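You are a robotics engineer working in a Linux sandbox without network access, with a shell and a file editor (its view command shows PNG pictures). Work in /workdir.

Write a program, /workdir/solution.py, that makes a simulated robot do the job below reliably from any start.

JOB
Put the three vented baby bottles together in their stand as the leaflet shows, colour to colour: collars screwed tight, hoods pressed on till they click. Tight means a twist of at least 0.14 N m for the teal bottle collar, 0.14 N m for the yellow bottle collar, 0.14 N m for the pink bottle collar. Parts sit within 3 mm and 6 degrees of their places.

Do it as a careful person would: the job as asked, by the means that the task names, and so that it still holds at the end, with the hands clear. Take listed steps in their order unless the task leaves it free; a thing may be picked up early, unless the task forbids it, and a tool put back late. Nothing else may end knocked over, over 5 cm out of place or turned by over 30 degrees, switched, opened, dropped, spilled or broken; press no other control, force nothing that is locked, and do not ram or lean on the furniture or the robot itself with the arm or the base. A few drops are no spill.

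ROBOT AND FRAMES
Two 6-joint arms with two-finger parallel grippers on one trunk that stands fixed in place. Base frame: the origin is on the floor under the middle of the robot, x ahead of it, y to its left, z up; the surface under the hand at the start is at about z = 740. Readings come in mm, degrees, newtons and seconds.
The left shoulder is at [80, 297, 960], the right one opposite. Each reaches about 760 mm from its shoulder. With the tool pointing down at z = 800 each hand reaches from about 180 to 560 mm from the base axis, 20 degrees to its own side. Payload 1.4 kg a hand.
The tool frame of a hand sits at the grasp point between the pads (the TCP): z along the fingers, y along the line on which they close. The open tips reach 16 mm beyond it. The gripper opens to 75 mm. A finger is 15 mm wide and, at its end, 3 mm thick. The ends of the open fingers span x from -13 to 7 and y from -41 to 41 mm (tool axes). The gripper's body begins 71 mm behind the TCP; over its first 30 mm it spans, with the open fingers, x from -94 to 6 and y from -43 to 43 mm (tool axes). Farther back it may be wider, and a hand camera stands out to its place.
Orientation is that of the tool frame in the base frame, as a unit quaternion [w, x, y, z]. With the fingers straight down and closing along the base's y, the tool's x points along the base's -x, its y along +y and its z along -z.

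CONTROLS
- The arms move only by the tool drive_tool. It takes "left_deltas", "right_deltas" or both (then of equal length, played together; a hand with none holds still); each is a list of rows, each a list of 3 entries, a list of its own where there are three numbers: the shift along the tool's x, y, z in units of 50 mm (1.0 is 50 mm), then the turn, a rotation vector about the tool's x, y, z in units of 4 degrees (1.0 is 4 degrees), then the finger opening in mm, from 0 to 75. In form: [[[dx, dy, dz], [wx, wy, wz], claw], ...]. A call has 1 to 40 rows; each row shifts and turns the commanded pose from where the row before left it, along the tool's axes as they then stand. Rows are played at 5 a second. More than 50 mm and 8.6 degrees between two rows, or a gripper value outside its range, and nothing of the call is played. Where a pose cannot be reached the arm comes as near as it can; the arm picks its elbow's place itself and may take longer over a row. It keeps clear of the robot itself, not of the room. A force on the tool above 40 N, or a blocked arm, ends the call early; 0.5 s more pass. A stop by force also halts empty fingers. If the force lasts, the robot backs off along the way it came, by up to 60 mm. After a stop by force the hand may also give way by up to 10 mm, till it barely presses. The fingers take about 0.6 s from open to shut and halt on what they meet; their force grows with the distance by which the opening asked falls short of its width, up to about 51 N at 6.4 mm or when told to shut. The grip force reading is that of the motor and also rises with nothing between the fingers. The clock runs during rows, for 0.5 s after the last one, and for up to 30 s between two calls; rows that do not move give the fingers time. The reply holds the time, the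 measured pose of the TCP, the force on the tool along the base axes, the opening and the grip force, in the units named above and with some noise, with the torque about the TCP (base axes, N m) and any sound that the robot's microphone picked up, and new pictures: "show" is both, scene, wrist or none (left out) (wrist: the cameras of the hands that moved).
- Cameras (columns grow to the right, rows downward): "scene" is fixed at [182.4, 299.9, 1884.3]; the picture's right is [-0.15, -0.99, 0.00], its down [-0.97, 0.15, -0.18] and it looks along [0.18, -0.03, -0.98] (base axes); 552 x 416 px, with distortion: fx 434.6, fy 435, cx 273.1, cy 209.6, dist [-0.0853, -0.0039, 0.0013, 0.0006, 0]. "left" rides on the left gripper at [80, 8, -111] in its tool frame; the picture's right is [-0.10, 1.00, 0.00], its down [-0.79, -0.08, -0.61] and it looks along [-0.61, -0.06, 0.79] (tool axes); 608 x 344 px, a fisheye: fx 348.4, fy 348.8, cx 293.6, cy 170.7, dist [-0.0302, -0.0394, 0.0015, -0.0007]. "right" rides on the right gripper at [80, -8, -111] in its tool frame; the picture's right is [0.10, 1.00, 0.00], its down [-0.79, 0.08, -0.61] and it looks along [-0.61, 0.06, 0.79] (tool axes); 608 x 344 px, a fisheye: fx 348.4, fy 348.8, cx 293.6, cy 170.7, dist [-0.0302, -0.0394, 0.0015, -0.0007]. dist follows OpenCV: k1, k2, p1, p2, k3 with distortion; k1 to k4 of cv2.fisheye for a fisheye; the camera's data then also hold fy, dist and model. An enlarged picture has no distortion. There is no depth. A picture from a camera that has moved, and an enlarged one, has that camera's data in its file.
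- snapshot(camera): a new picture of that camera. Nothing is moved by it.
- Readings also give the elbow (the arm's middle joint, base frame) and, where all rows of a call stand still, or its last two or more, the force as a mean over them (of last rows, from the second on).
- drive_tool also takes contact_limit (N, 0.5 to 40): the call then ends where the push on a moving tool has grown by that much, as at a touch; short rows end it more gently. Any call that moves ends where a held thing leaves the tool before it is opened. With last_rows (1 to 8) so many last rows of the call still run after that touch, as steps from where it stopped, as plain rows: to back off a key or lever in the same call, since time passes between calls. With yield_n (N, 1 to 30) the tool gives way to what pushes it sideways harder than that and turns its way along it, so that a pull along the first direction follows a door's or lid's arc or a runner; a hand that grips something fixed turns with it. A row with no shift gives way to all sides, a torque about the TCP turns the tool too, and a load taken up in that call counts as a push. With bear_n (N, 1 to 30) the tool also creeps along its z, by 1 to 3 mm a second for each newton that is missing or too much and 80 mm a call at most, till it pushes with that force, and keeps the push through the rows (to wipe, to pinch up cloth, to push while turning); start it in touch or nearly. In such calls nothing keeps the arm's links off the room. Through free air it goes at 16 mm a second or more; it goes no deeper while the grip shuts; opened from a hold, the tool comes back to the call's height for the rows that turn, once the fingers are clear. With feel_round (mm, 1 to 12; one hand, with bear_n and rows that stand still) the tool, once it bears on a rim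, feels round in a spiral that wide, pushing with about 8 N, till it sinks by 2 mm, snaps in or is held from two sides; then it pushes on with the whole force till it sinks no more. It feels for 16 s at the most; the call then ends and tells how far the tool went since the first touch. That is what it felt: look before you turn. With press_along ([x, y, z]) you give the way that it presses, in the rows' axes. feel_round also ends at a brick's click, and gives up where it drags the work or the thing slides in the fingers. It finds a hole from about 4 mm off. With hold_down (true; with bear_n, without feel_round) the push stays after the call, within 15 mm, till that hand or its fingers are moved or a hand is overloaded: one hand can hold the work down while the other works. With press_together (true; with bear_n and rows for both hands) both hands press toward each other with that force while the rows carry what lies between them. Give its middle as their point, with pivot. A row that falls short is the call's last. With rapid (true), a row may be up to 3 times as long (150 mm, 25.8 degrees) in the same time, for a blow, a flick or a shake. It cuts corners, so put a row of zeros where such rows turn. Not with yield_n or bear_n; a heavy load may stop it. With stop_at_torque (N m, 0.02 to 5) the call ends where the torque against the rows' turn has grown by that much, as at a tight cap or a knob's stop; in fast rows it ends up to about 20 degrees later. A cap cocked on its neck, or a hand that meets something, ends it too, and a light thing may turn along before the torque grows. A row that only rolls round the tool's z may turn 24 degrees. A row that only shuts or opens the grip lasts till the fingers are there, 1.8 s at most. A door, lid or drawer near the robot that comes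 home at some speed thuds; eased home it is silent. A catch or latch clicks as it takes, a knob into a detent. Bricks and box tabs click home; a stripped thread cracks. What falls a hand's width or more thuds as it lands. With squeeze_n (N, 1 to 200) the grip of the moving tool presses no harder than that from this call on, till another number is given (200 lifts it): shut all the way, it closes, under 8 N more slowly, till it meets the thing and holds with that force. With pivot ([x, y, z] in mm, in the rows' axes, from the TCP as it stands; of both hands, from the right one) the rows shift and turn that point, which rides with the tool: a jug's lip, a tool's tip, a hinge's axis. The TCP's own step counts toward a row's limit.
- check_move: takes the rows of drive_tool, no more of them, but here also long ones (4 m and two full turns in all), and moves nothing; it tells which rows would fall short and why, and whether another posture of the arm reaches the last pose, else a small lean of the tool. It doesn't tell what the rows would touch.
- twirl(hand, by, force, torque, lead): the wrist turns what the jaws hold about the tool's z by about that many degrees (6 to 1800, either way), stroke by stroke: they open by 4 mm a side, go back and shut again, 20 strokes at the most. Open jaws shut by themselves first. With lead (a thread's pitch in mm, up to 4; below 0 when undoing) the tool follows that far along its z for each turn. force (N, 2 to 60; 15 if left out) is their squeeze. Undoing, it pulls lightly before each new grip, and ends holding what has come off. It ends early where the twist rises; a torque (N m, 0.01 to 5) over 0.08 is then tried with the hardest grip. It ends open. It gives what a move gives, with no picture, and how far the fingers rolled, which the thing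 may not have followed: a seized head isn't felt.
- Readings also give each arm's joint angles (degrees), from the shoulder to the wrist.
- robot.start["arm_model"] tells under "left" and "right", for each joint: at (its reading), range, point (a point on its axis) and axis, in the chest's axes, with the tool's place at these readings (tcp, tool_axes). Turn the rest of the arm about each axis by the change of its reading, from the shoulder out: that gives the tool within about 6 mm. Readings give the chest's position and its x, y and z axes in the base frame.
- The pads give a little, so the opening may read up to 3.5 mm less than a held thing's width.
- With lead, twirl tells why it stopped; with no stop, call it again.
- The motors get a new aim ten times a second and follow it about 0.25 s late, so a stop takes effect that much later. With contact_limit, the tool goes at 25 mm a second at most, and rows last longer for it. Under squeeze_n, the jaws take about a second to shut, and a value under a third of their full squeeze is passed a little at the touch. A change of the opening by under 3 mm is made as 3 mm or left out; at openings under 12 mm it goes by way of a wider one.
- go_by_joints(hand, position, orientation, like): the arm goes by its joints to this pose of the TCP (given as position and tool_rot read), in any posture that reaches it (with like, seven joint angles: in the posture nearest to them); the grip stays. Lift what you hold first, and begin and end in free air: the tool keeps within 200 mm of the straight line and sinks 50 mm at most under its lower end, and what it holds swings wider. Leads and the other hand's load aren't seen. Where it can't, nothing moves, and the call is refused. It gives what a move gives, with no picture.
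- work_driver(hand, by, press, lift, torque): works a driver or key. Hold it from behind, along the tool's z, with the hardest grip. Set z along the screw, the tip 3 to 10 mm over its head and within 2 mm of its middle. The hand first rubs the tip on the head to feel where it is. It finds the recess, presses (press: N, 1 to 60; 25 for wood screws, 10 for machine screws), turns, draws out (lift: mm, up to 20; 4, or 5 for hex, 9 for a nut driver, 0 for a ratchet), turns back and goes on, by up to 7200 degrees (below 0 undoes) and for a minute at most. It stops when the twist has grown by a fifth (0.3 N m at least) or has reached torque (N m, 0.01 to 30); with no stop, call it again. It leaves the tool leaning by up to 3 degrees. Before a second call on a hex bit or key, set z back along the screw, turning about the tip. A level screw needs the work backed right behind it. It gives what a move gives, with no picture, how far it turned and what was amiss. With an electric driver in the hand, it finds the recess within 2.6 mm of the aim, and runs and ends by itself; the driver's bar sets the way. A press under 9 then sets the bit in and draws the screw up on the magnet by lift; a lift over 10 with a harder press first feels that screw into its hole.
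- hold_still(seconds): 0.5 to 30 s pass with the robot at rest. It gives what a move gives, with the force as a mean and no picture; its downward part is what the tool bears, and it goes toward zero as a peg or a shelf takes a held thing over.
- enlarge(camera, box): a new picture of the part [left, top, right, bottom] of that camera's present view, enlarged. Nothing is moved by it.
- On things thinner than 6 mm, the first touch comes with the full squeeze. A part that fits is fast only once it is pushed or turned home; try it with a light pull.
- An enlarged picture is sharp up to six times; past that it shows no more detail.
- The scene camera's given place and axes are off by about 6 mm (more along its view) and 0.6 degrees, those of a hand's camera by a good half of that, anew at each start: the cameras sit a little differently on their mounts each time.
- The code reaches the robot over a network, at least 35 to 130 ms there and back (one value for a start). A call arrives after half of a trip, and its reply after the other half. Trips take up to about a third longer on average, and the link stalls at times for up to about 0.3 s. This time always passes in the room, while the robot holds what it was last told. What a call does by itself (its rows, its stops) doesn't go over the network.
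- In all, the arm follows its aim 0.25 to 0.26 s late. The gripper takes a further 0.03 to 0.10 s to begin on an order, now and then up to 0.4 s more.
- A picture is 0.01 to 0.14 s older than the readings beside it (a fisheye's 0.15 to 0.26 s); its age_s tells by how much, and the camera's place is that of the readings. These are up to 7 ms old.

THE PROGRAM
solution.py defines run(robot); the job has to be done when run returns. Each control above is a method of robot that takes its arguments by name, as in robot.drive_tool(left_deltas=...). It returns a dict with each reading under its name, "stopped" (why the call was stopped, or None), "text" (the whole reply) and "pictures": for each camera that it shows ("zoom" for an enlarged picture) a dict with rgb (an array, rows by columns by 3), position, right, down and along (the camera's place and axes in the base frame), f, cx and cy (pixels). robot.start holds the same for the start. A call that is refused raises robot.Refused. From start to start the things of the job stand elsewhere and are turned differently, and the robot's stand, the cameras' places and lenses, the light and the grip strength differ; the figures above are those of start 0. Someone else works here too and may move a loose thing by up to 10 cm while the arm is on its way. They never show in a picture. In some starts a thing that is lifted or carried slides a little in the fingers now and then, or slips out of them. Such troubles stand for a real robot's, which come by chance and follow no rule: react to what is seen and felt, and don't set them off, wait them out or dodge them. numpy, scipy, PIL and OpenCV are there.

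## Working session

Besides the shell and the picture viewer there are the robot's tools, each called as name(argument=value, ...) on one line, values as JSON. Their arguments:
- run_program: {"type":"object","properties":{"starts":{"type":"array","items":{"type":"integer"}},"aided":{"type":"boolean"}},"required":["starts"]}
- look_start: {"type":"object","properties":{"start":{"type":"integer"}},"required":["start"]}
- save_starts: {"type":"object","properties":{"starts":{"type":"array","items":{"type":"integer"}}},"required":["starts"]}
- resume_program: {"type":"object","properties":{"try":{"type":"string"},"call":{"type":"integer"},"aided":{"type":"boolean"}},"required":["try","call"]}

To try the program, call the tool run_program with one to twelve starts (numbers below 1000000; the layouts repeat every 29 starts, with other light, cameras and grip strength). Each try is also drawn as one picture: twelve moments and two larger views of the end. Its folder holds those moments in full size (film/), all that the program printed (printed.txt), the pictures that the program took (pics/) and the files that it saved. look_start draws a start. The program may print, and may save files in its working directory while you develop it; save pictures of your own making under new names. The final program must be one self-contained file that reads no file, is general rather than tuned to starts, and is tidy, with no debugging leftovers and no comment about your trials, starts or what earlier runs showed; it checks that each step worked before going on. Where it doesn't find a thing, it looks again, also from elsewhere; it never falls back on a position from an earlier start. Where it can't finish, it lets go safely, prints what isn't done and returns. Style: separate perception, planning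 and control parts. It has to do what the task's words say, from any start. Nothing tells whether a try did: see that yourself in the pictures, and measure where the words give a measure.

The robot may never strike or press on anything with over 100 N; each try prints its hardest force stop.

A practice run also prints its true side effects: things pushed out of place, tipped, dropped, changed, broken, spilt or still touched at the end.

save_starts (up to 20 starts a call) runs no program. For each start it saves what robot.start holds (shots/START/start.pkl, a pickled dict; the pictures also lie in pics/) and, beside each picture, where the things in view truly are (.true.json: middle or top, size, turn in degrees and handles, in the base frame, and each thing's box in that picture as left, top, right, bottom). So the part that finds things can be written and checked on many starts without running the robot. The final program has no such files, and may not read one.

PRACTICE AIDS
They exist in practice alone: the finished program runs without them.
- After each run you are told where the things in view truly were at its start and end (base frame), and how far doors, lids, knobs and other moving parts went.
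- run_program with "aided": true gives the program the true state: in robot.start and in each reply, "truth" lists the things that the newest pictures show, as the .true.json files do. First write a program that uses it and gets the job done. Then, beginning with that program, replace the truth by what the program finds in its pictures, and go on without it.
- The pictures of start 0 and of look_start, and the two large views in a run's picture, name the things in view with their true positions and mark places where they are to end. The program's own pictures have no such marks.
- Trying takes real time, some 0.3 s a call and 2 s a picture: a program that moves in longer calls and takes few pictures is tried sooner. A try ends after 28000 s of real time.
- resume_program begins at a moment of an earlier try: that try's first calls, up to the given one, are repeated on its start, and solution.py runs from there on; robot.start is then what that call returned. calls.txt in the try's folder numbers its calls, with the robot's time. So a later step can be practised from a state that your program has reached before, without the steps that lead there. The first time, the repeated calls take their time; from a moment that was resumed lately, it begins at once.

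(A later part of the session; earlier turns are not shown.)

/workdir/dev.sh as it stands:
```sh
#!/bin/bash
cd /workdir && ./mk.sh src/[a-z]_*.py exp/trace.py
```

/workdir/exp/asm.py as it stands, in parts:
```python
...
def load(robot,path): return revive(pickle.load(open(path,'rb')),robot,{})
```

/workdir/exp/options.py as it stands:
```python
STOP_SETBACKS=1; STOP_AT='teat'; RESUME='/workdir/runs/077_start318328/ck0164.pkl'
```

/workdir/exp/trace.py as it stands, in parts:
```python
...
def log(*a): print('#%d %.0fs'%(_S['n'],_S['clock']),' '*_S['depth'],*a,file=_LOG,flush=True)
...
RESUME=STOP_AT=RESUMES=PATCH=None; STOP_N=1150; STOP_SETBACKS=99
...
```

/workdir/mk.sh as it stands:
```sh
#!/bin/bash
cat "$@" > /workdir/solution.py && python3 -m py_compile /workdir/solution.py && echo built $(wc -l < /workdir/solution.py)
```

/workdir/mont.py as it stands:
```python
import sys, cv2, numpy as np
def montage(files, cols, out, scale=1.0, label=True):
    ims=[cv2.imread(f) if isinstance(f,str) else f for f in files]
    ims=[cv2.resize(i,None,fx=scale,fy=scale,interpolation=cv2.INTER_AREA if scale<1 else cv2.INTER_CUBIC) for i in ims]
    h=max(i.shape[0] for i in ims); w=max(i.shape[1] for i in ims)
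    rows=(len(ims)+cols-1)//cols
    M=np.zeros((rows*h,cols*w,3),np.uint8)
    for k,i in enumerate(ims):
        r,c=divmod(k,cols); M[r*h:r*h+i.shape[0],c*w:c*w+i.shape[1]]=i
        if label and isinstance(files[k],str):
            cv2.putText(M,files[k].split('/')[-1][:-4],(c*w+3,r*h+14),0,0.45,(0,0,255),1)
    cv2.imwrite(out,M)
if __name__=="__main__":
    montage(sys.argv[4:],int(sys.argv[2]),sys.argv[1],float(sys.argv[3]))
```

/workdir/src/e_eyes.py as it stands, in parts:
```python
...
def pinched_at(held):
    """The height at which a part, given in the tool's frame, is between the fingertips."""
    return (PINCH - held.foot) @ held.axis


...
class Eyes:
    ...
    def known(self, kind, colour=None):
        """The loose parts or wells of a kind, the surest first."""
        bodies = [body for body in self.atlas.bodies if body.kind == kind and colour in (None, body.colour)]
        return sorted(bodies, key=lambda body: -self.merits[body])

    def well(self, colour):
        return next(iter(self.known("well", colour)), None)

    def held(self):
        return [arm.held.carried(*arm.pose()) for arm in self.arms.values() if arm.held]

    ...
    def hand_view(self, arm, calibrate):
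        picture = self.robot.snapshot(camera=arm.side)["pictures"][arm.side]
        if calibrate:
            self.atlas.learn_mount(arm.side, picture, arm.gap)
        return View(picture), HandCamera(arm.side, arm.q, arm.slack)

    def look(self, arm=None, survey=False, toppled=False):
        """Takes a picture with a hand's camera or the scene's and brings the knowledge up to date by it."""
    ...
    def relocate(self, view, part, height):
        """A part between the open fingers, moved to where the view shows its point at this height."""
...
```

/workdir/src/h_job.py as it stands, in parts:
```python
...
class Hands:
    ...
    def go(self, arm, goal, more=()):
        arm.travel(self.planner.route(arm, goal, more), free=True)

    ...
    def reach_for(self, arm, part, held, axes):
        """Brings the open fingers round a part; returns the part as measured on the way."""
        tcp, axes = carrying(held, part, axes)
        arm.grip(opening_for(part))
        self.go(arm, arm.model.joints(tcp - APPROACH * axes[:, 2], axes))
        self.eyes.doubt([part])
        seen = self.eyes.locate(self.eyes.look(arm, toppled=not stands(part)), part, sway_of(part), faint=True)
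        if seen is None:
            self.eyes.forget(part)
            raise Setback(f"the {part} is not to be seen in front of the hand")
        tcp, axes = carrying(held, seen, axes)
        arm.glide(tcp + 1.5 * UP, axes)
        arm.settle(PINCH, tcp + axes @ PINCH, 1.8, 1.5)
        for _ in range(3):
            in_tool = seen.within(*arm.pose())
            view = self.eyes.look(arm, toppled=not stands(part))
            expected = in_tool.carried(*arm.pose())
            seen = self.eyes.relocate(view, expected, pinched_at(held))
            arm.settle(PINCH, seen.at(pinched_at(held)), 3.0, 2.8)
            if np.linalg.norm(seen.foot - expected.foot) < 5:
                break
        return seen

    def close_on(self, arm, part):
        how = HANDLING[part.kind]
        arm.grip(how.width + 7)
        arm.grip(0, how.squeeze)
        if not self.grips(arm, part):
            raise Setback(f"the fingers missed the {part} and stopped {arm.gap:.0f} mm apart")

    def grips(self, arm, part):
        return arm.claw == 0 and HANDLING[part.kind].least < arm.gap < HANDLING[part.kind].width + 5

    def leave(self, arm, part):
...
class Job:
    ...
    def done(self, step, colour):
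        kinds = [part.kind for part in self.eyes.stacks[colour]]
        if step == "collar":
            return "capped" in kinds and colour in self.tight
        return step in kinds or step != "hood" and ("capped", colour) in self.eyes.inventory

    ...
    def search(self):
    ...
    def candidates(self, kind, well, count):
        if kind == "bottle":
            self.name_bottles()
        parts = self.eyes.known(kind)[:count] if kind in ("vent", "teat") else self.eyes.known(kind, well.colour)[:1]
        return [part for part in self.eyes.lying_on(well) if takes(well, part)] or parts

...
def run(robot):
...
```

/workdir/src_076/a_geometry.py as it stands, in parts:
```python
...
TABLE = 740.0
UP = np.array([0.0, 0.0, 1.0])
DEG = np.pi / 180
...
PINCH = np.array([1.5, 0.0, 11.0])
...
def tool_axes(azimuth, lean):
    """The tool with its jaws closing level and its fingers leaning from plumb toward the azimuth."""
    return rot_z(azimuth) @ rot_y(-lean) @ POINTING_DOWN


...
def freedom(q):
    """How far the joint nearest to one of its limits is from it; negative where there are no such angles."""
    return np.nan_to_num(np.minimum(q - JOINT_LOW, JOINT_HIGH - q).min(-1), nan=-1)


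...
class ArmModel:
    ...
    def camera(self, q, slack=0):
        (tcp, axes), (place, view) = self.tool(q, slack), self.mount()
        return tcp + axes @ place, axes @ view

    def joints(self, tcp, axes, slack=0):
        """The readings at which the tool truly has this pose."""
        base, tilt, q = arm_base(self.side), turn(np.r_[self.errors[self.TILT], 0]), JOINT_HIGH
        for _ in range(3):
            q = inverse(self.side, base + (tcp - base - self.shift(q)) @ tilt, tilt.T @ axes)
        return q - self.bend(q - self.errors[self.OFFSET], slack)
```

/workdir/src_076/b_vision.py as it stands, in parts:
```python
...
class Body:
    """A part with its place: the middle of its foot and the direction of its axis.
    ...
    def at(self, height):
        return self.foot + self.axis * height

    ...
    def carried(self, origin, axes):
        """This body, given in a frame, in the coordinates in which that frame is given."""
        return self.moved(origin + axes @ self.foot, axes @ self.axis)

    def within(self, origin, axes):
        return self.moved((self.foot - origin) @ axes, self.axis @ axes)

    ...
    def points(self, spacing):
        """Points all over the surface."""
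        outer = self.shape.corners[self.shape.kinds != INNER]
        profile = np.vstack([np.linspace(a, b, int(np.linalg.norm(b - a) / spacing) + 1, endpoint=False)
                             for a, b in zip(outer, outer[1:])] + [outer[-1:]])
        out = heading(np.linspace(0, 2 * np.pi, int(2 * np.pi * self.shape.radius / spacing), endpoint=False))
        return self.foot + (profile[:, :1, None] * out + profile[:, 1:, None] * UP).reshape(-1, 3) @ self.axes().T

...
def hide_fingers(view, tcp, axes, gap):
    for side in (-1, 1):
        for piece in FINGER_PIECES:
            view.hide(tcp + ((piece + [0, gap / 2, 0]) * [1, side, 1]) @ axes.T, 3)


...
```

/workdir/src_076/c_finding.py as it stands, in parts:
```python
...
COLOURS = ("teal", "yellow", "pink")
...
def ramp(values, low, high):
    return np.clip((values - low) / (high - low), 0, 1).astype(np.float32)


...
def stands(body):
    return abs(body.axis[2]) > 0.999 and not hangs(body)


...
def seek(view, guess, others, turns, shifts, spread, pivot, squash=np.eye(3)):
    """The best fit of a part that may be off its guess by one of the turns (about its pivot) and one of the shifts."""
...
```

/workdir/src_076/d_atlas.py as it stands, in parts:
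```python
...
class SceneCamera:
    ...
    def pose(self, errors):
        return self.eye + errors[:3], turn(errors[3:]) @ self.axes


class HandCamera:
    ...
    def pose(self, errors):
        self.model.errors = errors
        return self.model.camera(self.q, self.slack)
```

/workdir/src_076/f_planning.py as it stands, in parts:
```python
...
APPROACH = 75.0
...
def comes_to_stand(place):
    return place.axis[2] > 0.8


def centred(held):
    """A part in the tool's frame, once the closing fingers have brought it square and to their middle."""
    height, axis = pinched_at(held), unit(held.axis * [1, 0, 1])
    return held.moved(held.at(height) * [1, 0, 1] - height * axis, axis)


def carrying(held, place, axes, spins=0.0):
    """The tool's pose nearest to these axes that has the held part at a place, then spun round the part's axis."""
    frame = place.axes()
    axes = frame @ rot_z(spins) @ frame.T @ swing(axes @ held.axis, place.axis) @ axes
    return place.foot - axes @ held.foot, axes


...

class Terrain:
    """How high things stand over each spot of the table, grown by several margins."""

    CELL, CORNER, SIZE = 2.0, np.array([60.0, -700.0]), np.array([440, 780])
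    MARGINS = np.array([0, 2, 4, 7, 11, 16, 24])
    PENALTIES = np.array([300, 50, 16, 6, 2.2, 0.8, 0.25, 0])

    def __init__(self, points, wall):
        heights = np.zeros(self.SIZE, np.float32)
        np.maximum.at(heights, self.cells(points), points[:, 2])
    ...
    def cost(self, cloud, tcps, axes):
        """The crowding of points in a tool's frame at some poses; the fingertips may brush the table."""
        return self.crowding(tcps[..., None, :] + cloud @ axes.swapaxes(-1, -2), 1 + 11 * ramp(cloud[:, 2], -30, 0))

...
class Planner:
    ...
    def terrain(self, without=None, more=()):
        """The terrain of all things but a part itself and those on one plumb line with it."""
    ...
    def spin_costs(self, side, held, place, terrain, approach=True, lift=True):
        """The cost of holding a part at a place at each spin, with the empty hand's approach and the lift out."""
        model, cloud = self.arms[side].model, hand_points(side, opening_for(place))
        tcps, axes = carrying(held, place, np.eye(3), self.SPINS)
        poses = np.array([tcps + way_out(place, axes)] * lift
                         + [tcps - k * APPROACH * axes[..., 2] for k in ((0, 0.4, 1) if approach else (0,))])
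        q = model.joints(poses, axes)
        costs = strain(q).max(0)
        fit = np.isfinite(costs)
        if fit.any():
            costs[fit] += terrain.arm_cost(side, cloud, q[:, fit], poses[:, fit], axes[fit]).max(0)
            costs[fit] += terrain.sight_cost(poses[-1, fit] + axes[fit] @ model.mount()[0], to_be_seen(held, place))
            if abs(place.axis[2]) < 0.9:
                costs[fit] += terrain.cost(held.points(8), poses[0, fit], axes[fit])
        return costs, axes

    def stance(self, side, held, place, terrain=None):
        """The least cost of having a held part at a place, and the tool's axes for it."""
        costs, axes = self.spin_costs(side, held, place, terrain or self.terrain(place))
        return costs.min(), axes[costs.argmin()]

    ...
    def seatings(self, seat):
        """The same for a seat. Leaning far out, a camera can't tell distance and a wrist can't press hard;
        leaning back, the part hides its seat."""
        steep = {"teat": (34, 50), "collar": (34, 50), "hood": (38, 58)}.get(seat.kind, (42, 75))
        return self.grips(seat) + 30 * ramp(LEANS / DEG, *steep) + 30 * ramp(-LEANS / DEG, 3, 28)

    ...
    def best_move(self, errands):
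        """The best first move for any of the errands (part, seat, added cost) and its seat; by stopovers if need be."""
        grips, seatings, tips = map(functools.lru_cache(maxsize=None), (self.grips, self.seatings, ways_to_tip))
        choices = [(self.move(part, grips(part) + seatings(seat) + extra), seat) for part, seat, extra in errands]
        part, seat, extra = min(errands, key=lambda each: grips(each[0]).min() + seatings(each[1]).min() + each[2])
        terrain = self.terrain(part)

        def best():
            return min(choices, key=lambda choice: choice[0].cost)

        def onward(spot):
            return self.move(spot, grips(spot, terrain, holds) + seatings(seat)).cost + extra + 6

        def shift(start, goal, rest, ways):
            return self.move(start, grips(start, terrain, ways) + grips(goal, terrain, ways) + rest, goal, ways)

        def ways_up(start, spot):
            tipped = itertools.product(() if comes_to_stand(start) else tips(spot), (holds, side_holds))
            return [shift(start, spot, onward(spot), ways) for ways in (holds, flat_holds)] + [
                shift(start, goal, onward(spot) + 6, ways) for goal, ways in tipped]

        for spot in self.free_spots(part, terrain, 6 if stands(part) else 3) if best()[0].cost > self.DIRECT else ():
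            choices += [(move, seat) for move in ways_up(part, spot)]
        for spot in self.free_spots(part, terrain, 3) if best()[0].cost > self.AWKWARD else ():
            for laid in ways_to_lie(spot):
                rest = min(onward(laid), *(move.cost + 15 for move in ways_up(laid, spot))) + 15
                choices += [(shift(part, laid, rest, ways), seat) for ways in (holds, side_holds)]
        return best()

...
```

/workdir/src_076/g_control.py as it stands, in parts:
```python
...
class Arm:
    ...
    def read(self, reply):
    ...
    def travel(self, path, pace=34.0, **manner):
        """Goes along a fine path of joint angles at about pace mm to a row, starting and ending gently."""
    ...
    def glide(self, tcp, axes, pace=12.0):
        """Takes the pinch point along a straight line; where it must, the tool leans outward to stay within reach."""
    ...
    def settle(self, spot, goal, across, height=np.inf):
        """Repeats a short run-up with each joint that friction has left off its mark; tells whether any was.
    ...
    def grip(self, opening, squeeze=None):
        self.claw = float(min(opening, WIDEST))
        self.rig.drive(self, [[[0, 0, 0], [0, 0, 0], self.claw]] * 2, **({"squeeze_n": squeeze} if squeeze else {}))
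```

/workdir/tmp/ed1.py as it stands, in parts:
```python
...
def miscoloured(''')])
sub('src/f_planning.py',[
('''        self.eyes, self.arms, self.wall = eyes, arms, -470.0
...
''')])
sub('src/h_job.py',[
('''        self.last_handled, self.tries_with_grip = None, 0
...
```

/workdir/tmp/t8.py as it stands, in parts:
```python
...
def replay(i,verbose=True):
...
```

```bash
cd /workdir && cat runs/078_start318328/log.txt
```

```text
#164 0s  == advance vent cpu 1
#164 0s  PICK Move(11 left vent@[723.  423.9 740. ] lean49 )
#172 338s     fine [-0.4  7.2  1.6] q [11.7 64.6 47.7 13.3  7.2  8.7] F [-4.2 -1.   0.7] M [ 0. -0. -0.]
#173 341s     fine [-0.6 -2.2  1.2] q [11.7 65.4 47.7 13.4  7.1  8.7] F [-6.6 -1.   0.1] M [ 0. -0.  0.]
#174 344s     fine [-0.8 -3.   2.3] q [11.7 65.6 47.4 13.4  7.2  8.7] F [-7.9 -1.3  0.6] M [ 0. -1.  0.]
#175 347s     fine [-0.6  5.3  1.1] q [11.7 64.9 47.5 13.6  7.2  8.7] F [-4.2 -1.2 -0.5] M [ 0. -0.  0.]
#176 350s     fine [-1.  -7.7  2. ] q [11.7 66.2 46.9 13.9  7.2  8.7] F [-1.1 -0.3 -0.4] M [ 0.  0. -0.]
#177 352s     fine [-1.9  4.9 -1.9] q [11.8 65.2 46.9 14.8  7.2  8.7] F [-7.3 -0.8  1. ] M [ 0. -1. -0.]
#178 355s   settle x8 step mm [-0.5 -1.7 -1. ]
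#179 355s   reloc vent q0.20 n188 ray/side/up [-5.2  1.5  1.4] elbow 47 UNUSED
#181 361s  >>> Trying again: the fingers missed the vent and stopped 0 mm apart.
#181 361s  RECOVER
#184 366s  == advance vent cpu 3
#184 366s  >>> Not done: teal vent, teal teat, yellow teat, pink teat, teal collar, yellow collar, pink collar, teal hood, yellow hood, pink hood.
```

```bash
cd /workdir && cp old/final_076.py solution.py; python3 mont.py tmp/m.png 2 1.3 runs/078_start318328/v0169.jpg runs/078_start318328/v0179.jpg; cat runs/078_start318328/trim.txt; ls runs/078_start318328/film
```

```text
165 left -0.23 -0.24 0.15 -0.29 -0.18 0.2 1 1 1 1 1 1 -0.17 -0.37 -0.49 0.05 -0.02 -0.0 20.0 29.0 93.0 12.0 18.0 23.0
168 left 0.06 -0.07 -0.17 -0.22 0.03 -0.3 1 1 1 1 1 1 0.05 -0.52 -0.35 0.02 -0.03 0.02 13.0 46.0 72.0 8.0 8.0 10.0
171 left 0.02 0.43 -0.09 0.52 -0.01 0.0 0 1 0 1 0 0 0.62 -0.36 -0.02 0.01 0.01 0.02 12.0 66.0 48.0 14.0 7.0 9.0
172 left 0.01 -0.49 -0.0 -0.23 0.1 0.0 0 1 0 1 0 0 0.07 -0.5 -0.08 0.02 -0.01 0.02 12.0 65.0 48.0 13.0 7.0 9.0
173 left -0.01 0.12 -0.0 0.1 -0.1 -0.0 0 1 0 0 0 0 0.2 -0.46 -0.06 0.02 -0.01 0.02 12.0 65.0 48.0 13.0 7.0 9.0
174 left 0.04 0.38 -0.3 -0.0 0.09 0.0 0 1 1 0 0 0 0.59 -0.37 -0.04 0.01 0.01 0.02 12.0 66.0 47.0 13.0 7.0 9.0
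175 left -0.01 -0.42 0.08 -0.34 0.0 -0.0 0 1 0 1 0 0 0.08 -0.5 -0.22 0.02 -0.02 0.02 12.0 65.0 47.0 14.0 7.0 9.0
176 left 0.03 0.83 -0.58 0.3 -0.01 0.0 0 1 1 1 0 0 0.73 -0.34 -0.15 0.01 0.01 0.02 12.0 66.0 47.0 14.0 7.0 9.0
177 left 0.08 -0.27 -0.03 0.3 0.01 -0.0 0 1 0 1 0 0 0.53 -0.37 0.2 0.01 0.03 0.02 12.0 65.0 47.0 15.0 7.0 9.0
178 left 0.09 0.19 -0.11 0.29 0.0 -0.0 1 1 0 1 0 0 0.73 -0.12 0.43 0.0 0.05 0.01 12.0 66.0 47.0 15.0 7.0 9.0
00_0s.png
01_24s.png
02_46s.png
03_79s.png
04_99s.png
05_123s.png
06_156s.png
07_190s.png
08_226s.png
09_266s.png
10_315s.png
11_366s.png
```

View /workdir/tmp/m.png

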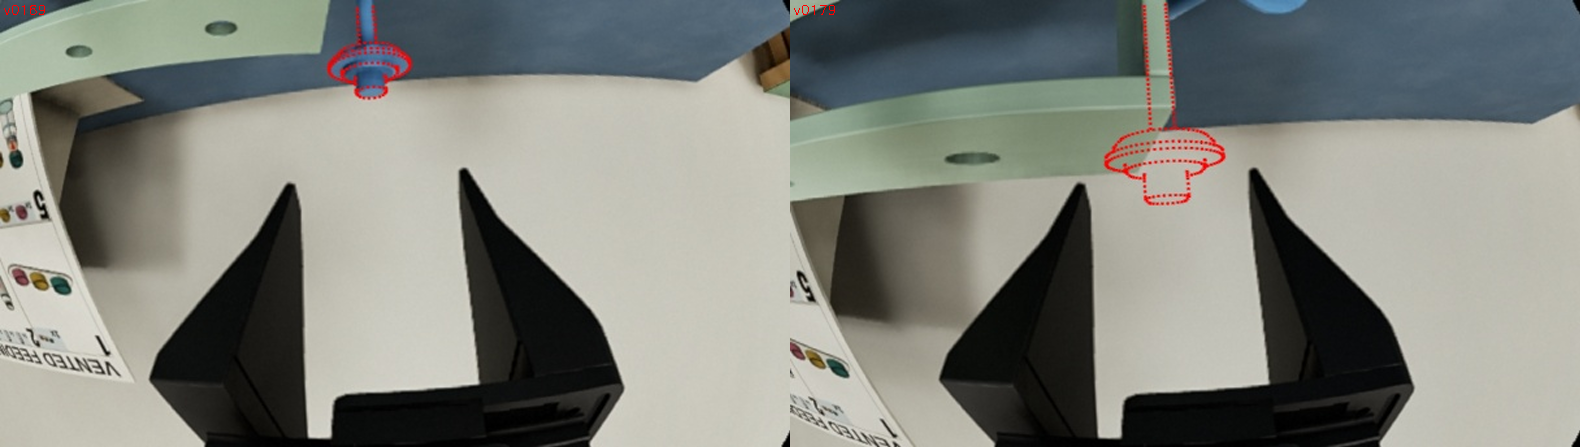

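```bash
cd /workdir && cat > exp/options.py <<'EOF'
STOP_SETBACKS=1; STOP_AT='vent'; RESUME='/workdir/runs/077_start318328/ck0164.pkl'
def PATCH(job,robot):
    arm=job.rig.arms['left']; v=job.eyes.known('vent')[0]; H=job.hands
    shifts=np.array(list(itertools.product(range(-15,16,3),repeat=3)))
    def probe(lean,back,up,first=False):
        axes=tool_axes(-4*DEG,lean*DEG); p=v.at(88)+[-back,0,up]
        q=arm.model.joints(p-axes@PINCH,axes)
        if not freedom(q)>0: return log('unreach',lean,back,up)
        if first: H.go(arm,q)
        else: arm.travel(np.linspace(arm.q,q,6),pace=12,free=True)
        view,cam=job.eyes.hand_view(arm,False); view.eye,view.axes=arm.model.camera(arm.q,arm.slack); hide_fingers(view,*arm.pose(),arm.gap)
        f=seek(view,v,[],[np.zeros(3)],shifts,(3,3,3),88)
        log('probe',lean,back,up,'q',arm.q/DEG,'err',(arm.q-q)/DEG,'F',arm.force,'qual %.2f n%d'%(f.quality,f.count),f.body.at(88)-v.at(88))
    arm.grip(54)
    probe(64,60,35,True)
    for a in ((64,30,16),(64,22,6),(64,8,16),(55,22,8),(55,8,16),(52,8,16),(49,40,18),(49,25,8),(49,16,16),(49,8,16),(49,0,17),(45,20,16),(45,8,17),(40,30,18),(40,22,18),(49,60,35)): probe(*a)
EOF
./dev.sh; grep -h SURVEY runs/053_start24/log.txt runs/073_start215059/log.txt runs/058_start728/log.txt runs/053_start21/log.txt | sed 's/.*shift/shift/'
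```

```text
built 2613
shift [array([20.2,  8.8, -3.5]), array([ 7.1,  2.1, -0.2])]
shift [array([10.6,  4.3, -2.5]), array([-3. , -2.8,  0.3])]
shift [array([11.2,  0.2, -4.3]), array([-1.8, -3.1, -1.6])]
shift [array([ 3.1, -4.4,  0.4]), array([11.1, -8.3,  0.8])]
```

resume_program(try="077_start318328", call=164, aided=true)

```text
start 318328: the program ran to its end; ended at 361 s after 33 calls; force stops 0; side effects: none; picture: runs/079_start318328/film.png
truly, at the start (base frame, mm): bottle stand middle [421.0, 103.0, 756.0], turned -5.0 degrees; teal vented bottle middle [476.0, 573.0, 794.0], turned -157.0 degrees; vent tube middle [733.0, 425.0, 783.0], turned 113.0 degrees; latex teat middle [423.0, -29.0, 760.0], turned -16.0 degrees; yellow vented bottle middle [386.0, 232.0, 794.0], turned -164.0 degrees; vent tube middle [481.0, 224.0, 783.0], turned 50.0 degrees; latex teat middle [297.0, -119.0, 760.0], turned 69.0 degrees; pink vented bottle middle [477.0, 336.0, 794.0], turned -109.0 degrees; vent tube middle [441.0, 497.0, 783.0], turned 78.0 degrees; latex teat middle [375.0, -98.0, 760.0], turned 26.0 degrees; teal bottle collar middle [598.0, -196.0, 750.0], turned 80.0 degrees; teal teat hood middle [685.0, -298.0, 762.0], turned -87.0 degrees; yellow bottle collar middle [576.0, -121.0, 750.0], turned -13.0 degrees; yellow teat hood middle [590.0, -347.0, 762.0], turned 144.0 degrees; pink bottle collar middle [422.0, -322.0, 750.0], turned -51.0 degrees; pink teat hood middle [438.0, -190.0, 762.0], turned 84.0 degrees
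truly, at the end (base frame, mm): bottle stand middle [421.0, 103.0, 756.0], turned -5.0 degrees; teal vented bottle middle [342.0, 109.0, 802.0], turned 163.0 degrees; vent tube middle [733.0, 425.0, 783.0], turned 113.0 degrees; latex teat middle [423.0, -29.0, 760.0], turned -16.0 degrees; yellow vented bottle middle [422.0, 103.0, 802.0], turned -154.0 degrees; vent tube middle [502.0, 96.0, 827.0], turned 34.0 degrees; latex teat middle [297.0, -119.0, 760.0], turned 69.0 degrees; pink vented bottle middle [501.0, 96.0, 802.0], turned -136.0 degrees; vent tube middle [422.0, 103.0, 827.0], turned 25.0 degrees; latex teat middle [375.0, -98.0, 760.0], turned 26.0 degrees; teal bottle collar middle [598.0, -196.0, 750.0], turned 80.0 degrees; teal teat hood middle [685.0, -298.0, 762.0], turned -87.0 degrees; yellow bottle collar middle [576.0, -121.0, 750.0], turned -13.0 degrees; yellow teat hood middle [590.0, -347.0, 762.0], turned 144.0 degrees; pink bottle collar middle [422.0, -322.0, 750.0], turned -51.0 degrees; pink teat hood middle [438.0, -190.0, 762.0], turned 84.0 degrees
Not done: teal vent, teal teat, yellow teat, pink teat, teal collar, yellow collar, pink collar, teal hood, yellow hood, pink hood.
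```

```bash
cd /workdir && cp old/final_076.py solution.py; cat runs/079_start318328/log.txt
```

```text
#167 327s  probe 64 60 35 q [ 15.5  42.   95.  -24.5  15.6  10.1] err [-0.  -0.   0.3 -0.1 -0.3  0.2] F [-0.7 -1.3  0.8] qual 0.88 n117 [ 4.9 -0.5 -1.8]
#169 329s  probe 64 30 16 q [ 14.6  49.6  85.3 -22.7  15.2   9.4] err [ 0.1 -0.1 -0.1  0.2  0.1 -0.1] F [-2.2  0.2  0.6] qual 0.80 n153 [ 7.  -0.4 -1.9]
#171 331s  probe 64 22 6 q [ 14.4  52.2  83.  -23.4  15.    9.4] err [ 0.1 -0.2  0.2 -0.3  0.1  0.1] F [-3.5 -0.3  0.2] qual 0.90 n188 [ 3.7 -0.2 -1.4]
#173 333s  probe 64 8 16 q [ 14.   54.1  76.3 -18.6  14.5   8.9] err [ 0.1  0.1 -0.7  0.4 -0.  -0.2] F [-3.2 -0.4  1.5] qual 0.76 n171 [ 4.7 -0.3 -1.4]
#175 336s  probe 55 22 8 q [13.5 54.3 70.9 -3.9 12.8 11.5] err [-0.  -0.1  0.3 -0.1  0.1  0. ] F [-3.5 -0.3 -0.3] qual 0.82 n159 [ 6.4  0.3 -1.8]
#177 338s  probe 55 8 16 q [13.1 57.  63.8  0.4 12.4 10.9] err [-0.1 -0.1  0.3 -0.1 -0.  -0.4] F [-4.1  0.1 -0.4] qual 0.94 n148 [ 6.5  3.5 -1.4]
#179 340s  probe 52 8 16 q [13.  59.2 57.   8.  11.9 12.1] err [ 0.1  0.1 -0.5  0.5  0.3  0.2] F [-3.3 -0.3  0.4] qual 0.89 n150 [ 7.3  6.6 -1.2]
#181 342s  probe 49 40 18 q [13.4 52.8 68.2  6.4 11.4 13.1] err [-0.2  0.3  0.7 -0.9 -0.   0.1] F [ 6.   0.8 -0.6] qual 0.92 n149 [ 4.   0.6 -1. ]
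#183 344s  probe 49 25 8 q [13.1 56.8 61.4  9.  11.  12.5] err [-0.  -0.4  0.2  0.  -0.1 -0.2] F [-5.7 -1.3 -0.7] qual 0.90 n154 [ 7.2  4.8 -0.2]
#185 346s  probe 49 16 16 q [12.9 59.3 54.8 13.3 11.1 12.5] err [ 0.   0.1 -0.6  0.6  0.1 -0. ] F [-3.3 -0.7  0.1] qual 0.89 n145 [ 8.1  7.  -1.5]
#187 348s  probe 49 8 16 q [12.7 61.7 50.4 15.4 10.9 12.4] err [-0.  -0.1  0.   0.4  0.1  0. ] F [-3.2 -1.   0.8] qual 0.87 n151 [ 8.9  9.5 -1. ]
#189 351s  probe 49 0 17 q [12.5 65.6 42.3 19.5 10.9 12.4] err [ 0.   0.5 -1.3  1.1  0.2  0.1] F [2.4 0.8 1.4] qual 0.84 n145 [ 8.8 12.7 -0.5]
#191 353s  probe 45 20 16 q [12.6 61.6 49.2 20.5 10.1 13.3] err [-0.  -0.5  1.8 -1.3  0.2  0.1] F [ 2.6 -0.3 -1.5] qual 0.88 n156 [ 7.3 11.9 -0.3]
#193 355s  probe 45 8 17 q [12.4 70.7 30.4 30.5  9.7 13. ] err [ 0.   0.8 -1.2  0.9 -0.  -0. ] F [1.7 0.9 0.8] qual 0.84 n149 [ 8.7 17.6 -0.8]
#195 358s  probe 40 30 18 q [12.5 67.3 34.7 34.4  8.4 14.1] err [ 0.  -0.6  2.  -1.2 -0.2  0. ] F [ 3.5  0.8 -1.3] qual 0.22 n158 [ 0.1 -1.   1. ]
#195 358s  unreach 40 22 18
#197 361s  probe 49 60 35 q [13.9 46.7 74.7  6.  11.7 13.4] err [-0.2  0.2  0.3 -0.5 -0.1  0. ] F [ 3.1 -0.5 -0.6] qual 0.93 n132 [ 2.2  0.7 -1. ]
#197 361s  == advance vent cpu 2
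#197 361s  >>> Not done: teal vent, teal teat, yellow teat, pink teat, teal collar, yellow collar, pink collar, teal hood, yellow hood, pink hood.
```

```bash
cd /workdir && python3 - <<'EOF'
p='src/h_job.py'; s=open(p).read()
old=s[s.index('        tcp, axes = carrying(held, seen, axes)\n        arm.glide(tcp + 1.5'):s.index('    def close_on')]
new='''        tcp, axes = carrying(held, seen, axes)
        if stretch(arm.model.joints(tcp, axes)) > 0.3:
            arm.glide(tcp - 0.4 * APPROACH * axes[:, 2] + 1.5 * UP, axes)
            seen, _ = self.sight_again(arm, seen, held, not stands(part))
            tcp, axes = carrying(held, seen, axes)
        arm.glide(tcp + 1.5 * UP, axes)
        arm.settle(PINCH, tcp + axes @ PINCH, 1.8, 1.5)
        for _ in range(3):
            seen, surprise = self.sight_again(arm, seen, held, not stands(part))
            arm.settle(PINCH, seen.at(pinched_at(held)), 3.0, 2.8)
            if surprise < 6:
                break
        return seen

    def sight_again(self, arm, part, held, toppled):
        """Measures a part right in front of the fingers; returns it and how far it was from where it was thought."""
        in_tool = part.within(*arm.pose())
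        view = self.eyes.look(arm, toppled=toppled)
        expected = in_tool.carried(*arm.pose())
        seen = self.eyes.relocate(view, expected, pinched_at(held))
        return seen, np.linalg.norm(seen.foot - expected.foot)

'''
s=s.replace(old,new); open(p,'w').write(s)
p='src/f_planning.py'; s=open(p).read()
s=s.replace('''class Terrain:
''','''def stretch(q):
    """How stretched an arm is, from 0 to 1. The more it is, the farther its hand may stray from where it is read."""
    return ramp(-q[..., 2], -64 * DEG, -48 * DEG)


class Terrain:
''')
s=s.replace('''                costs[fit] += terrain.cost(held.points(8), poses[0, fit], axes[fit])
''','''                costs[fit] += terrain.cost(held.points(8), poses[0, fit], axes[fit])
            elif place.kind == "vent" and place.foot[2] < TABLE + 4:  # on its tip, it topples at a touch
                costs[fit] += 10 * stretch(q[:, fit]).max(0) ** 2
''')
open(p,'w').write(s)
EOF
cat tmp/off.py | head -20
cat > tmp/g4.py <<'EOF'
exec(open('/workdir/tmp/replay.py').read())
_st=stretch; seenl=set()
for f in sorted(glob.glob('/workdir/runs/0[4-7]*/log.txt'),reverse=True):
    L=open(f).read().split('\n'); run=f.split('/')[-2]; last=None
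    for l in L:
        if 'PICK Move' in l: last=l
        m=re.search(r'reloc vent .* elbow (\d+)',l)
        if m and int(m[1])<62 and last:
            n=int(last.split()[0][1:]); lay=int(run.split('start')[1])%29
            try: job=load(run+'/ck%04d'%n)
            except Exception as e: print(run,'noload'); continue
            vars(job.planner).setdefault('failed_grips',[]); out=[]
            wells=sorted([job.eyes.well(c) for c in COLOURS if not job.done('vent',c)],key=lambda w:-w.foot[0])
            err=[(p,seat,3*r) for r,w in enumerate(wells) for seat in [Body('vent',None,w.at(44.))] for p in job.candidates('vent',w,len(wells))]
            for stretch in ((lambda q:0*q[...,2]),_st):
                mv,_=job.planner.best_move(err); ax=job.planner.stance(mv.side,mv.held,mv.part)[1]
                q=job.planner.arms[mv.side].model.joints(*carrying(mv.held,mv.part,ax))
                out.append('cost %.0f lean %.0f elbow %.0f %s'%(mv.cost,np.arctan2(-mv.held.axis[0],-mv.held.axis[2])/DEG,q[2]/DEG,'STOPOVER' if mv.spot else ''))
            print(run,'layout',lay,mv.part.foot,'%.1f'%mv.part.axis[2],out,flush=True)
EOF
timeout 170 python3 tmp/g4.py
```

```text
import sys,glob,pickle,time; sys.path.insert(0,'/workdir')
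from mont import montage
for f in sorted(glob.glob('/workdir/src/[a-g]_*.py')):
    if 'd_control' not in f: exec(compile(open(f).read(),f,'exec'))
exec(open('/workdir/exp/dev.py').read())
SURV={int(f.split('start')[1].split('/')[0]):f for f in sorted(glob.glob('/workdir/runs/02[34]_start*/survey.pkl'))}
def survey(i): return pickle.load(open(SURV[i],'rb'))
def draw(view,bodies,scale=1.0):
    overlay(view,bodies,'/workdir/tmp/_o.png',scale); return cv2.imread('/workdir/tmp/_o.png')
def tbodies(D):
    T=list(D['truth'].values()); B=truth_bodies([t for t in T if t['tilt']<3]); return B
078_start318328 layout 24 [723.  423.9 740. ] 1.0 ['cost 11 lean 49 elbow 49 ', 'cost 16 lean 52 elbow 56 ']
077_start318328 layout 24 [723.  423.9 740. ] 1.0 ['cost 11 lean 49 elbow 49 ', 'cost 16 lean 52 elbow 56 ']
073_start215059 layout 24 [725.1 429.8 739.9] 1.0 ['cost 11 lean 49 elbow 46 ', 'cost 16 lean 52 elbow 55 ']
064_start777001 layout 4 [612.3 498.5 740. ] 1.0 ['cost 1 lean 34 elbow 53 ', 'cost 1 lean 40 elbow 67 ']
064_start1199 layout 10 [606.6 128.5 740.1] 1.0 ['cost 1 lean 28 elbow 58 ', 'cost 1 lean 34 elbow 69 ']
064_start1199 layout 10 [603.5 276.5 740. ] 1.0 ['cost 10 lean 40 elbow 56 ', 'cost 14 lean 40 elbow 64 ']
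059_start924 layout 25 [642.9 511.8 740.1] 1.0 ['cost 9 lean 40 elbow 49 ', 'cost 12 lean 45 elbow 62 ']
059_start891 layout 21 [703.6 507.6 740.1] 1.0 ['cost 14 lean 49 elbow 40 ', 'cost 16 lean 64 elbow 71 STOPOVER']
059_start1082 layout 9 [656.2 425.3 740. ] 1.0 ['cost 2 lean 34 elbow 53 ', 'cost 2 lean 40 elbow 68 ']
059_start1082 layout 9 [656.3 425.4 739.9] 1.0 ['cost 1 lean 34 elbow 53 ', 'cost 2 lean 40 elbow 68 ']
059_start1052 layout 8 [632.6 483.3 740.1] 1.0 ['cost 4 lean 40 elbow 56 ', 'cost 7 lean 40 elbow 56 ']
058_start758 layout 4 [616.7 493.3 739.8] 1.0 ['cost 1 lean 34 elbow 51 ', 'cost 1 lean 40 elbow 65 ']
058_start758 layout 4 [474.1 607.8 740. ] 1.0 ['cost 2 lean 22 elbow 56 ', 'cost 2 lean 28 elbow 68 ']
058_start728 layout 3 [615.8 590.7 740.1] 1.0 ['cost 2 lean 40 elbow 56 ', 'cost 4 lean 40 elbow 57 ']
058_start728 layout 3 [660.1 526.1 740. ] 1.0 ['cost 3 lean 40 elbow 48 ', 'cost 5 lean 45 elbow 61 ']
058_start698 layout 2 [531.5 518.9 740. ] 1.0 ['cost 1 lean 28 elbow 58 ', 'cost 1 lean 22 elbow 66 ']
058_start698 layout 2 [563.5 647.1 740.1] 1.0 ['cost 1 lean 40 elbow 61 ', 'cost 2 lean 40 elbow 61 ']
053_start25 layout 25 [649.4 500.  740.1] 1.0 ['cost 10 lean 40 elbow 48 ', 'cost 13 lean 45 elbow 60 ']
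053_start24 layout 24 [729.7 433.7 740. ] 1.0 ['cost 13 lean 49 elbow 40 ', 'cost 19 lean 55 elbow 59 ']
053_start21 layout 21 [706.6 505.6 740. ] 1.0 ['cost 17 lean 49 elbow 39 ', 'cost 16 lean 64 elbow 71 STOPOVER']
053_start20 layout 20 [610.6 276.6 739.9] 1.0 ['cost 1 lean 28 elbow 59 ', 'cost 1 lean 34 elbow 67 ']
047_start568 layout 17 [653.  564.9 740. ] 1.0 ['cost 9 lean 45 elbow 51 ', 'cost 14 lean 45 elbow 56 ']
047_start506 layout 13 [541.1 547.9 740.1] 1.0 ['cost 0 lean 22 elbow 55 ', 'cost 0 lean 28 elbow 70 ']
047_start474 layout 10 [602.2 149.6 739.9] 1.0 ['cost 1 lean 28 elbow 58 ', 'cost 1 lean 34 elbow 69 ']
047_start474 layout 10 [596.9 297.7 740.2] 1.0 ['cost 9 lean 34 elbow 55 ', 'cost 9 lean 34 elbow 62 ']
047_start435 layout 0 [630.1 648.  740.1] 1.0 ['cost 16 lean 49 elbow 45 ', 'cost 21 lean 55 elbow 59 ']
047_start269 layout 8 [638.7 471.2 740.1] 1.0 ['cost 2 lean 40 elbow 56 ', 'cost 5 lean 40 elbow 56 ']
045_start89 layout 2 [536.4 523.3 740. ] 1.0 ['cost 1 lean 28 elbow 58 ', 'cost 1 lean 22 elbow 67 ']
045_start89 layout 2 [568.2 651.2 740.1] 1.0 ['cost 1 lean 40 elbow 61 ', 'cost 2 lean 40 elbow 61 ']
045_start269 layout 8 [639.5 471.2 740. ] 1.0 ['cost 2 lean 40 elbow 56 ', 'cost 5 lean 40 elbow 56 ']
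```

```bash
cd /workdir && grep -A7 -E "PUT_DOWN \w+ vent" runs/0[4-7]*/log.txt | grep -E "PUT_DOWN|PICK|>>>" | cut -c6-190 | head -30; grep -n -A3 "^def stands" src/*.py
```

```text
040_start10/log.txt:#180 378s  PUT_DOWN left vent@[290.   82.5 743.8] ax[ -0.  -56.   11.9]
040_start10/log.txt-#187 395s  PICK Move(5 left vent@[290.7  83.3 743.8] ax[ -0.  -56.   11.9] lean64 )
040_start10/log.txt-#191 404s  >>> Trying again: the vent is not where it was.
043_start10/log.txt:#189 402s  PUT_DOWN left vent@[290.   82.5 743.8] ax[ -0.  -56.   11.9]
043_start10/log.txt-#196 418s  PICK Move(5 left vent@[289.6  82.6 743.8] ax[ -0.  -56.   11.9] lean64 )
045_start237/log.txt:#211 444s  PUT_DOWN left vent@[279.9  -9.9 743.8] ax[ 39.6 -39.6  11.9]
045_start237/log.txt-#218 462s  PICK Move(3 right vent@[280.2  -9.  743.8] ax[ 39.6 -39.6  11.9] lean45 )
045_start269/log.txt:#606 1383s  PUT_DOWN right vent@[410. -40. 740.]
047_start474/log.txt:#186 375s  PUT_DOWN left vent@[290.   82.5 743.8] ax[ -0.  -56.   11.9]
047_start474/log.txt-#193 392s  PICK Move(22 left vent@[291.4  80.6 743.8] ax[ -0.  -56.   11.9] lean55 )
058_start668/log.txt:#208 422s  PUT_DOWN left vent@[370.  -57.5 743.8] ax[ -0.  -56.   11.9]
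058_start668/log.txt-#215 439s  PICK Move(5 right vent@[370.5 -58.5 743.8] ax[ -0.  -56.   11.9] lean40 )
058_start830/log.txt:#211 433s  PUT_DOWN left vent@[370.  20. 740.]
058_start830/log.txt-#218 449s  PICK Move(14 left vent@[370.3  20.3 740. ] lean45 )
058_start830/log.txt-#222 459s  >>> Trying again: the vent is not where it was.
064_start1199/log.txt:#194 398s  PUT_DOWN left vent@[290.   62.5 743.8] ax[ -0.  -56.   11.9]
064_start1199/log.txt-#201 415s  PICK Move(14 right vent@[290.8  58.2 743.8] ax[ -0.  -56.   11.9] lean-20 vent@[290. -60. 740.])
src/c_finding.py:58:def stands(body):
src/c_finding.py-59-    return abs(body.axis[2]) > 0.999 and not hangs(body)
src/c_finding.py-60-
src/c_finding.py-61-
```

```bash
cd /workdir && python3 - <<'EOF'
p='src/f_planning.py'; s=open(p).read()
s=s.replace('''        terrain = self.terrain(part)

        def best():''','''        terrain, detour = self.terrain(part), 18 if on_its_tip(part) else 6

        def best():''').replace("seatings(seat)).cost + extra + 6","seatings(seat)).cost + extra + detour")
s=s.replace('''elif place.kind == "vent" and place.foot[2] < TABLE + 4:  # on its tip, it topples at a touch''','elif on_its_tip(place):')
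s=s.replace('''def centred(held):''','''def on_its_tip(place):
    """Whether this is a vent standing on the table, which topples at a touch."""
    return place.kind == "vent" and comes_to_stand(place) and place.foot[2] < TABLE + 4


def centred(held):''')
open(p,'w').write(s)
EOF
sed -i "s#runs/0\[4-7\]\*/log.txt#runs/0[57][39]*/log.txt#" tmp/g4.py; timeout 100 python3 tmp/g4.py
echo "STOP_SETBACKS=1; STOP_AT='teat'; RESUME='/workdir/runs/077_start318328/ck0164.pkl'" > exp/options.py && ./dev.sh
```

```text
073_start215059 layout 24 [725.1 429.8 739.9] 1.0 ['cost 11 lean 49 elbow 46 ', 'cost 16 lean 52 elbow 55 ']
059_start924 layout 25 [642.9 511.8 740.1] 1.0 ['cost 9 lean 40 elbow 49 ', 'cost 12 lean 45 elbow 62 ']
059_start891 layout 21 [703.6 507.6 740.1] 1.0 ['cost 14 lean 49 elbow 40 ', 'cost 23 lean 55 elbow 56 ']
059_start1082 layout 9 [656.2 425.3 740. ] 1.0 ['cost 2 lean 34 elbow 53 ', 'cost 2 lean 40 elbow 68 ']
059_start1082 layout 9 [656.3 425.4 739.9] 1.0 ['cost 1 lean 34 elbow 53 ', 'cost 2 lean 40 elbow 68 ']
059_start1052 layout 8 [632.6 483.3 740.1] 1.0 ['cost 4 lean 40 elbow 56 ', 'cost 7 lean 40 elbow 56 ']
053_start25 layout 25 [649.4 500.  740.1] 1.0 ['cost 10 lean 40 elbow 48 ', 'cost 13 lean 45 elbow 60 ']
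053_start24 layout 24 [729.7 433.7 740. ] 1.0 ['cost 13 lean 49 elbow 40 ', 'cost 19 lean 55 elbow 59 ']
053_start21 layout 21 [706.6 505.6 740. ] 1.0 ['cost 17 lean 49 elbow 39 ', 'cost 23 lean 55 elbow 56 ']
053_start20 layout 20 [610.6 276.6 739.9] 1.0 ['cost 1 lean 28 elbow 59 ', 'cost 1 lean 34 elbow 67 ']
built 2634
```

resume_program(try="077_start318328", call=164, aided=true)

```text
start 318328: the program ran to its end; ended at 352 s after 18 calls; force stops 0; side effects: none; picture: runs/080_start318328/film.png
truly, at the start (base frame, mm): bottle stand middle [421.0, 103.0, 756.0], turned -5.0 degrees; teal vented bottle middle [476.0, 573.0, 794.0], turned -157.0 degrees; vent tube middle [733.0, 425.0, 783.0], turned 113.0 degrees; latex teat middle [423.0, -29.0, 760.0], turned -16.0 degrees; yellow vented bottle middle [386.0, 232.0, 794.0], turned -164.0 degrees; vent tube middle [481.0, 224.0, 783.0], turned 50.0 degrees; latex teat middle [297.0, -119.0, 760.0], turned 69.0 degrees; pink vented bottle middle [477.0, 336.0, 794.0], turned -109.0 degrees; vent tube middle [441.0, 497.0, 783.0], turned 78.0 degrees; latex teat middle [375.0, -98.0, 760.0], turned 26.0 degrees; teal bottle collar middle [598.0, -196.0, 750.0], turned 80.0 degrees; teal teat hood middle [685.0, -298.0, 762.0], turned -87.0 degrees; yellow bottle collar middle [576.0, -121.0, 750.0], turned -13.0 degrees; yellow teat hood middle [590.0, -347.0, 762.0], turned 144.0 degrees; pink bottle collar middle [422.0, -322.0, 750.0], turned -51.0 degrees; pink teat hood middle [438.0, -190.0, 762.0], turned 84.0 degrees
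truly, at the end (base frame, mm): bottle stand middle [421.0, 103.0, 756.0], turned -5.0 degrees; teal vented bottle middle [342.0, 109.0, 802.0], turned 163.0 degrees; vent tube middle [815.0, 369.0, 752.0], turned -143.0 degrees; latex teat middle [423.0, -29.0, 760.0], turned -16.0 degrees; yellow vented bottle middle [422.0, 103.0, 802.0], turned -154.0 degrees; vent tube middle [502.0, 96.0, 827.0], turned 34.0 degrees; latex teat middle [297.0, -119.0, 760.0], turned 69.0 degrees; pink vented bottle middle [501.0, 96.0, 802.0], turned -136.0 degrees; vent tube middle [422.0, 103.0, 827.0], turned 25.0 degrees; latex teat middle [375.0, -98.0, 760.0], turned 26.0 degrees; teal bottle collar middle [598.0, -196.0, 750.0], turned 80.0 degrees; teal teat hood middle [685.0, -298.0, 762.0], turned -87.0 degrees; yellow bottle collar middle [576.0, -121.0, 750.0], turned -13.0 degrees; yellow teat hood middle [590.0, -347.0, 762.0], turned 144.0 degrees; pink bottle collar middle [422.0, -322.0, 750.0], turned -51.0 degrees; pink teat hood middle [438.0, -190.0, 762.0], turned 84.0 degrees
Trying again: the fingers missed the vent and stopped 0 mm apart.
Not done: teal vent, teal teat, yellow teat, pink teat, teal collar, yellow collar, pink collar, teal hood, yellow hood, pink hood.
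```

```bash
cd /workdir && cp old/final_076.py solution.py; cat runs/080_start318328/log.txt
```

```text
#164 0s  == advance vent cpu 0
#164 0s  PICK Move(16 left vent@[723.  423.9 740. ] lean52 )
#171 331s   reloc vent q0.85 n137 ray/side/up [2.6 2.3 0.3] elbow 66 
#174 339s     fine [ 0.   1.2 -1. ] q [12.  63.1 53.5  7.3  7.8  8.6] F [-3.3 -0.4  0.6] M [-0.  0.  0.]
#174 339s   settle x2 step mm [ 0.   1.2 -1. ]
#175 339s   reloc vent q0.88 n182 ray/side/up [6.5 7.2 0.5] elbow 54 
#176 342s   settle x1 step mm [ 0.4 -2.6 -1.5]
#177 342s   reloc vent q0.87 n192 ray/side/up [1.5 0.1 0.8] elbow 53 
#179 347s  >>> Trying again: the fingers missed the vent and stopped 0 mm apart.
#179 347s  RECOVER
#182 352s  == advance vent cpu 2
#182 352s  >>> Not done: teal vent, teal teat, yellow teat, pink teat, teal collar, yellow collar, pink collar, teal hood, yellow hood, pink hood.
```

```bash
cd /workdir && R=runs/080_start318328; ls $R/pics $R | tr '\n' ' '; python3 - <<'EOF'
import cv2,glob,numpy as np
fs=sorted(glob.glob('/workdir/runs/080_start318328/pics/*_left.png'))[-3:]+['/workdir/runs/076_start318328/pics/176_left.png']
print(fs)
ims=[cv2.resize(cv2.imread(f)[40:200,190:400],None,fx=3.6,fy=3.6,interpolation=cv2.INTER_CUBIC) for f in fs]
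cv2.imwrite('/workdir/tmp/m.png',np.vstack([np.hstack(ims[:2]),np.hstack(ims[2:])]))
EOF
grep -n -E "^PINCH|\"vent\": Shape|\"vent\":" src/[ab]_*.py; grep -n -A3 '"vent": ' src/b_vision.py; tail -5 $R/trim.txt
```

```text
runs/080_start318328: calls.txt ck0164.pkl ck0182.pkl film film.png log.txt pics printed.txt solution.py start.pkl trim.txt v0166.jpg v0169.jpg v0171.jpg v0175.jpg v0177.jpg  runs/080_start318328/pics: 197_left.json 197_left.png 199_left.json 199_left.png 202_left.json 202_left.png 204_left.json 204_left.png 209_left.json 209_left.png 211_left.json 211_left.png ['/workdir/runs/080_start318328/pics/204_left.png', '/workdir/runs/080_start318328/pics/209_left.png', '/workdir/runs/080_start318328/pics/211_left.png', '/workdir/runs/076_start318328/pics/176_left.png']
src/a_geometry.py:26:PINCH = np.array([1.5, 0.0, 11.0])
src/b_vision.py:146:    "vent": Shape([(0, 0, INNER), (3.9, 0, SMOOTH), (4, 67, CREASE), (14.6, 67, SMOOTH), (16.4, 69, SMOOTH),
146:    "vent": Shape([(0, 0, INNER), (3.9, 0, SMOOTH), (4, 67, CREASE), (14.6, 67, SMOOTH), (16.4, 69, SMOOTH),
147-                   (16.4, 72, CREASE), (19, 72, SMOOTH), (19, 74, CREASE), (13, 74, SMOOTH), (13, 76.5, CREASE),
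148-                   (12, 77.5, SMOOTH), (7, 77.5, SMOOTH), (7, 85.9, CREASE), (6, 87, SMOOTH), (0, 87, INNER)]),
149-    "teat": Shape([(0, 0, INNER), (19.1, 0, SMOOTH), (19.1, 2, CREASE), (15.2, 2, CREASE), (15.4, 12, SMOOTH),
165 left -0.23 -0.24 0.04 -0.1 -0.28 0.2 1 1 1 1 1 1 -0.09 -0.36 -0.35 0.05 0.0 0.0 20.0 29.0 93.0 12.0 18.0 23.0
168 left 0.08 -0.03 0.06 -0.02 0.01 -0.31 1 1 1 1 1 1 0.04 -0.5 -0.14 0.02 -0.01 0.03 14.0 44.0 79.0 1.0 9.0 9.0
173 left 0.02 -0.24 0.02 -0.09 0.1 0.0 0 1 0 0 0 0 -0.23 -0.57 -0.15 0.02 -0.02 0.03 12.0 63.0 54.0 7.0 8.0 9.0
174 left -0.0 -0.15 -0.07 0.01 -0.0 0.0 0 1 0 0 0 0 -0.4 -0.61 -0.16 0.02 -0.03 0.03 12.0 63.0 54.0 7.0 8.0 9.0
176 left -0.04 0.26 -0.12 0.47 -0.01 0.0 1 1 0 1 0 0 0.03 -0.56 0.16 0.02 0.01 0.03 12.0 64.0 53.0 5.0 8.0 9.0
```

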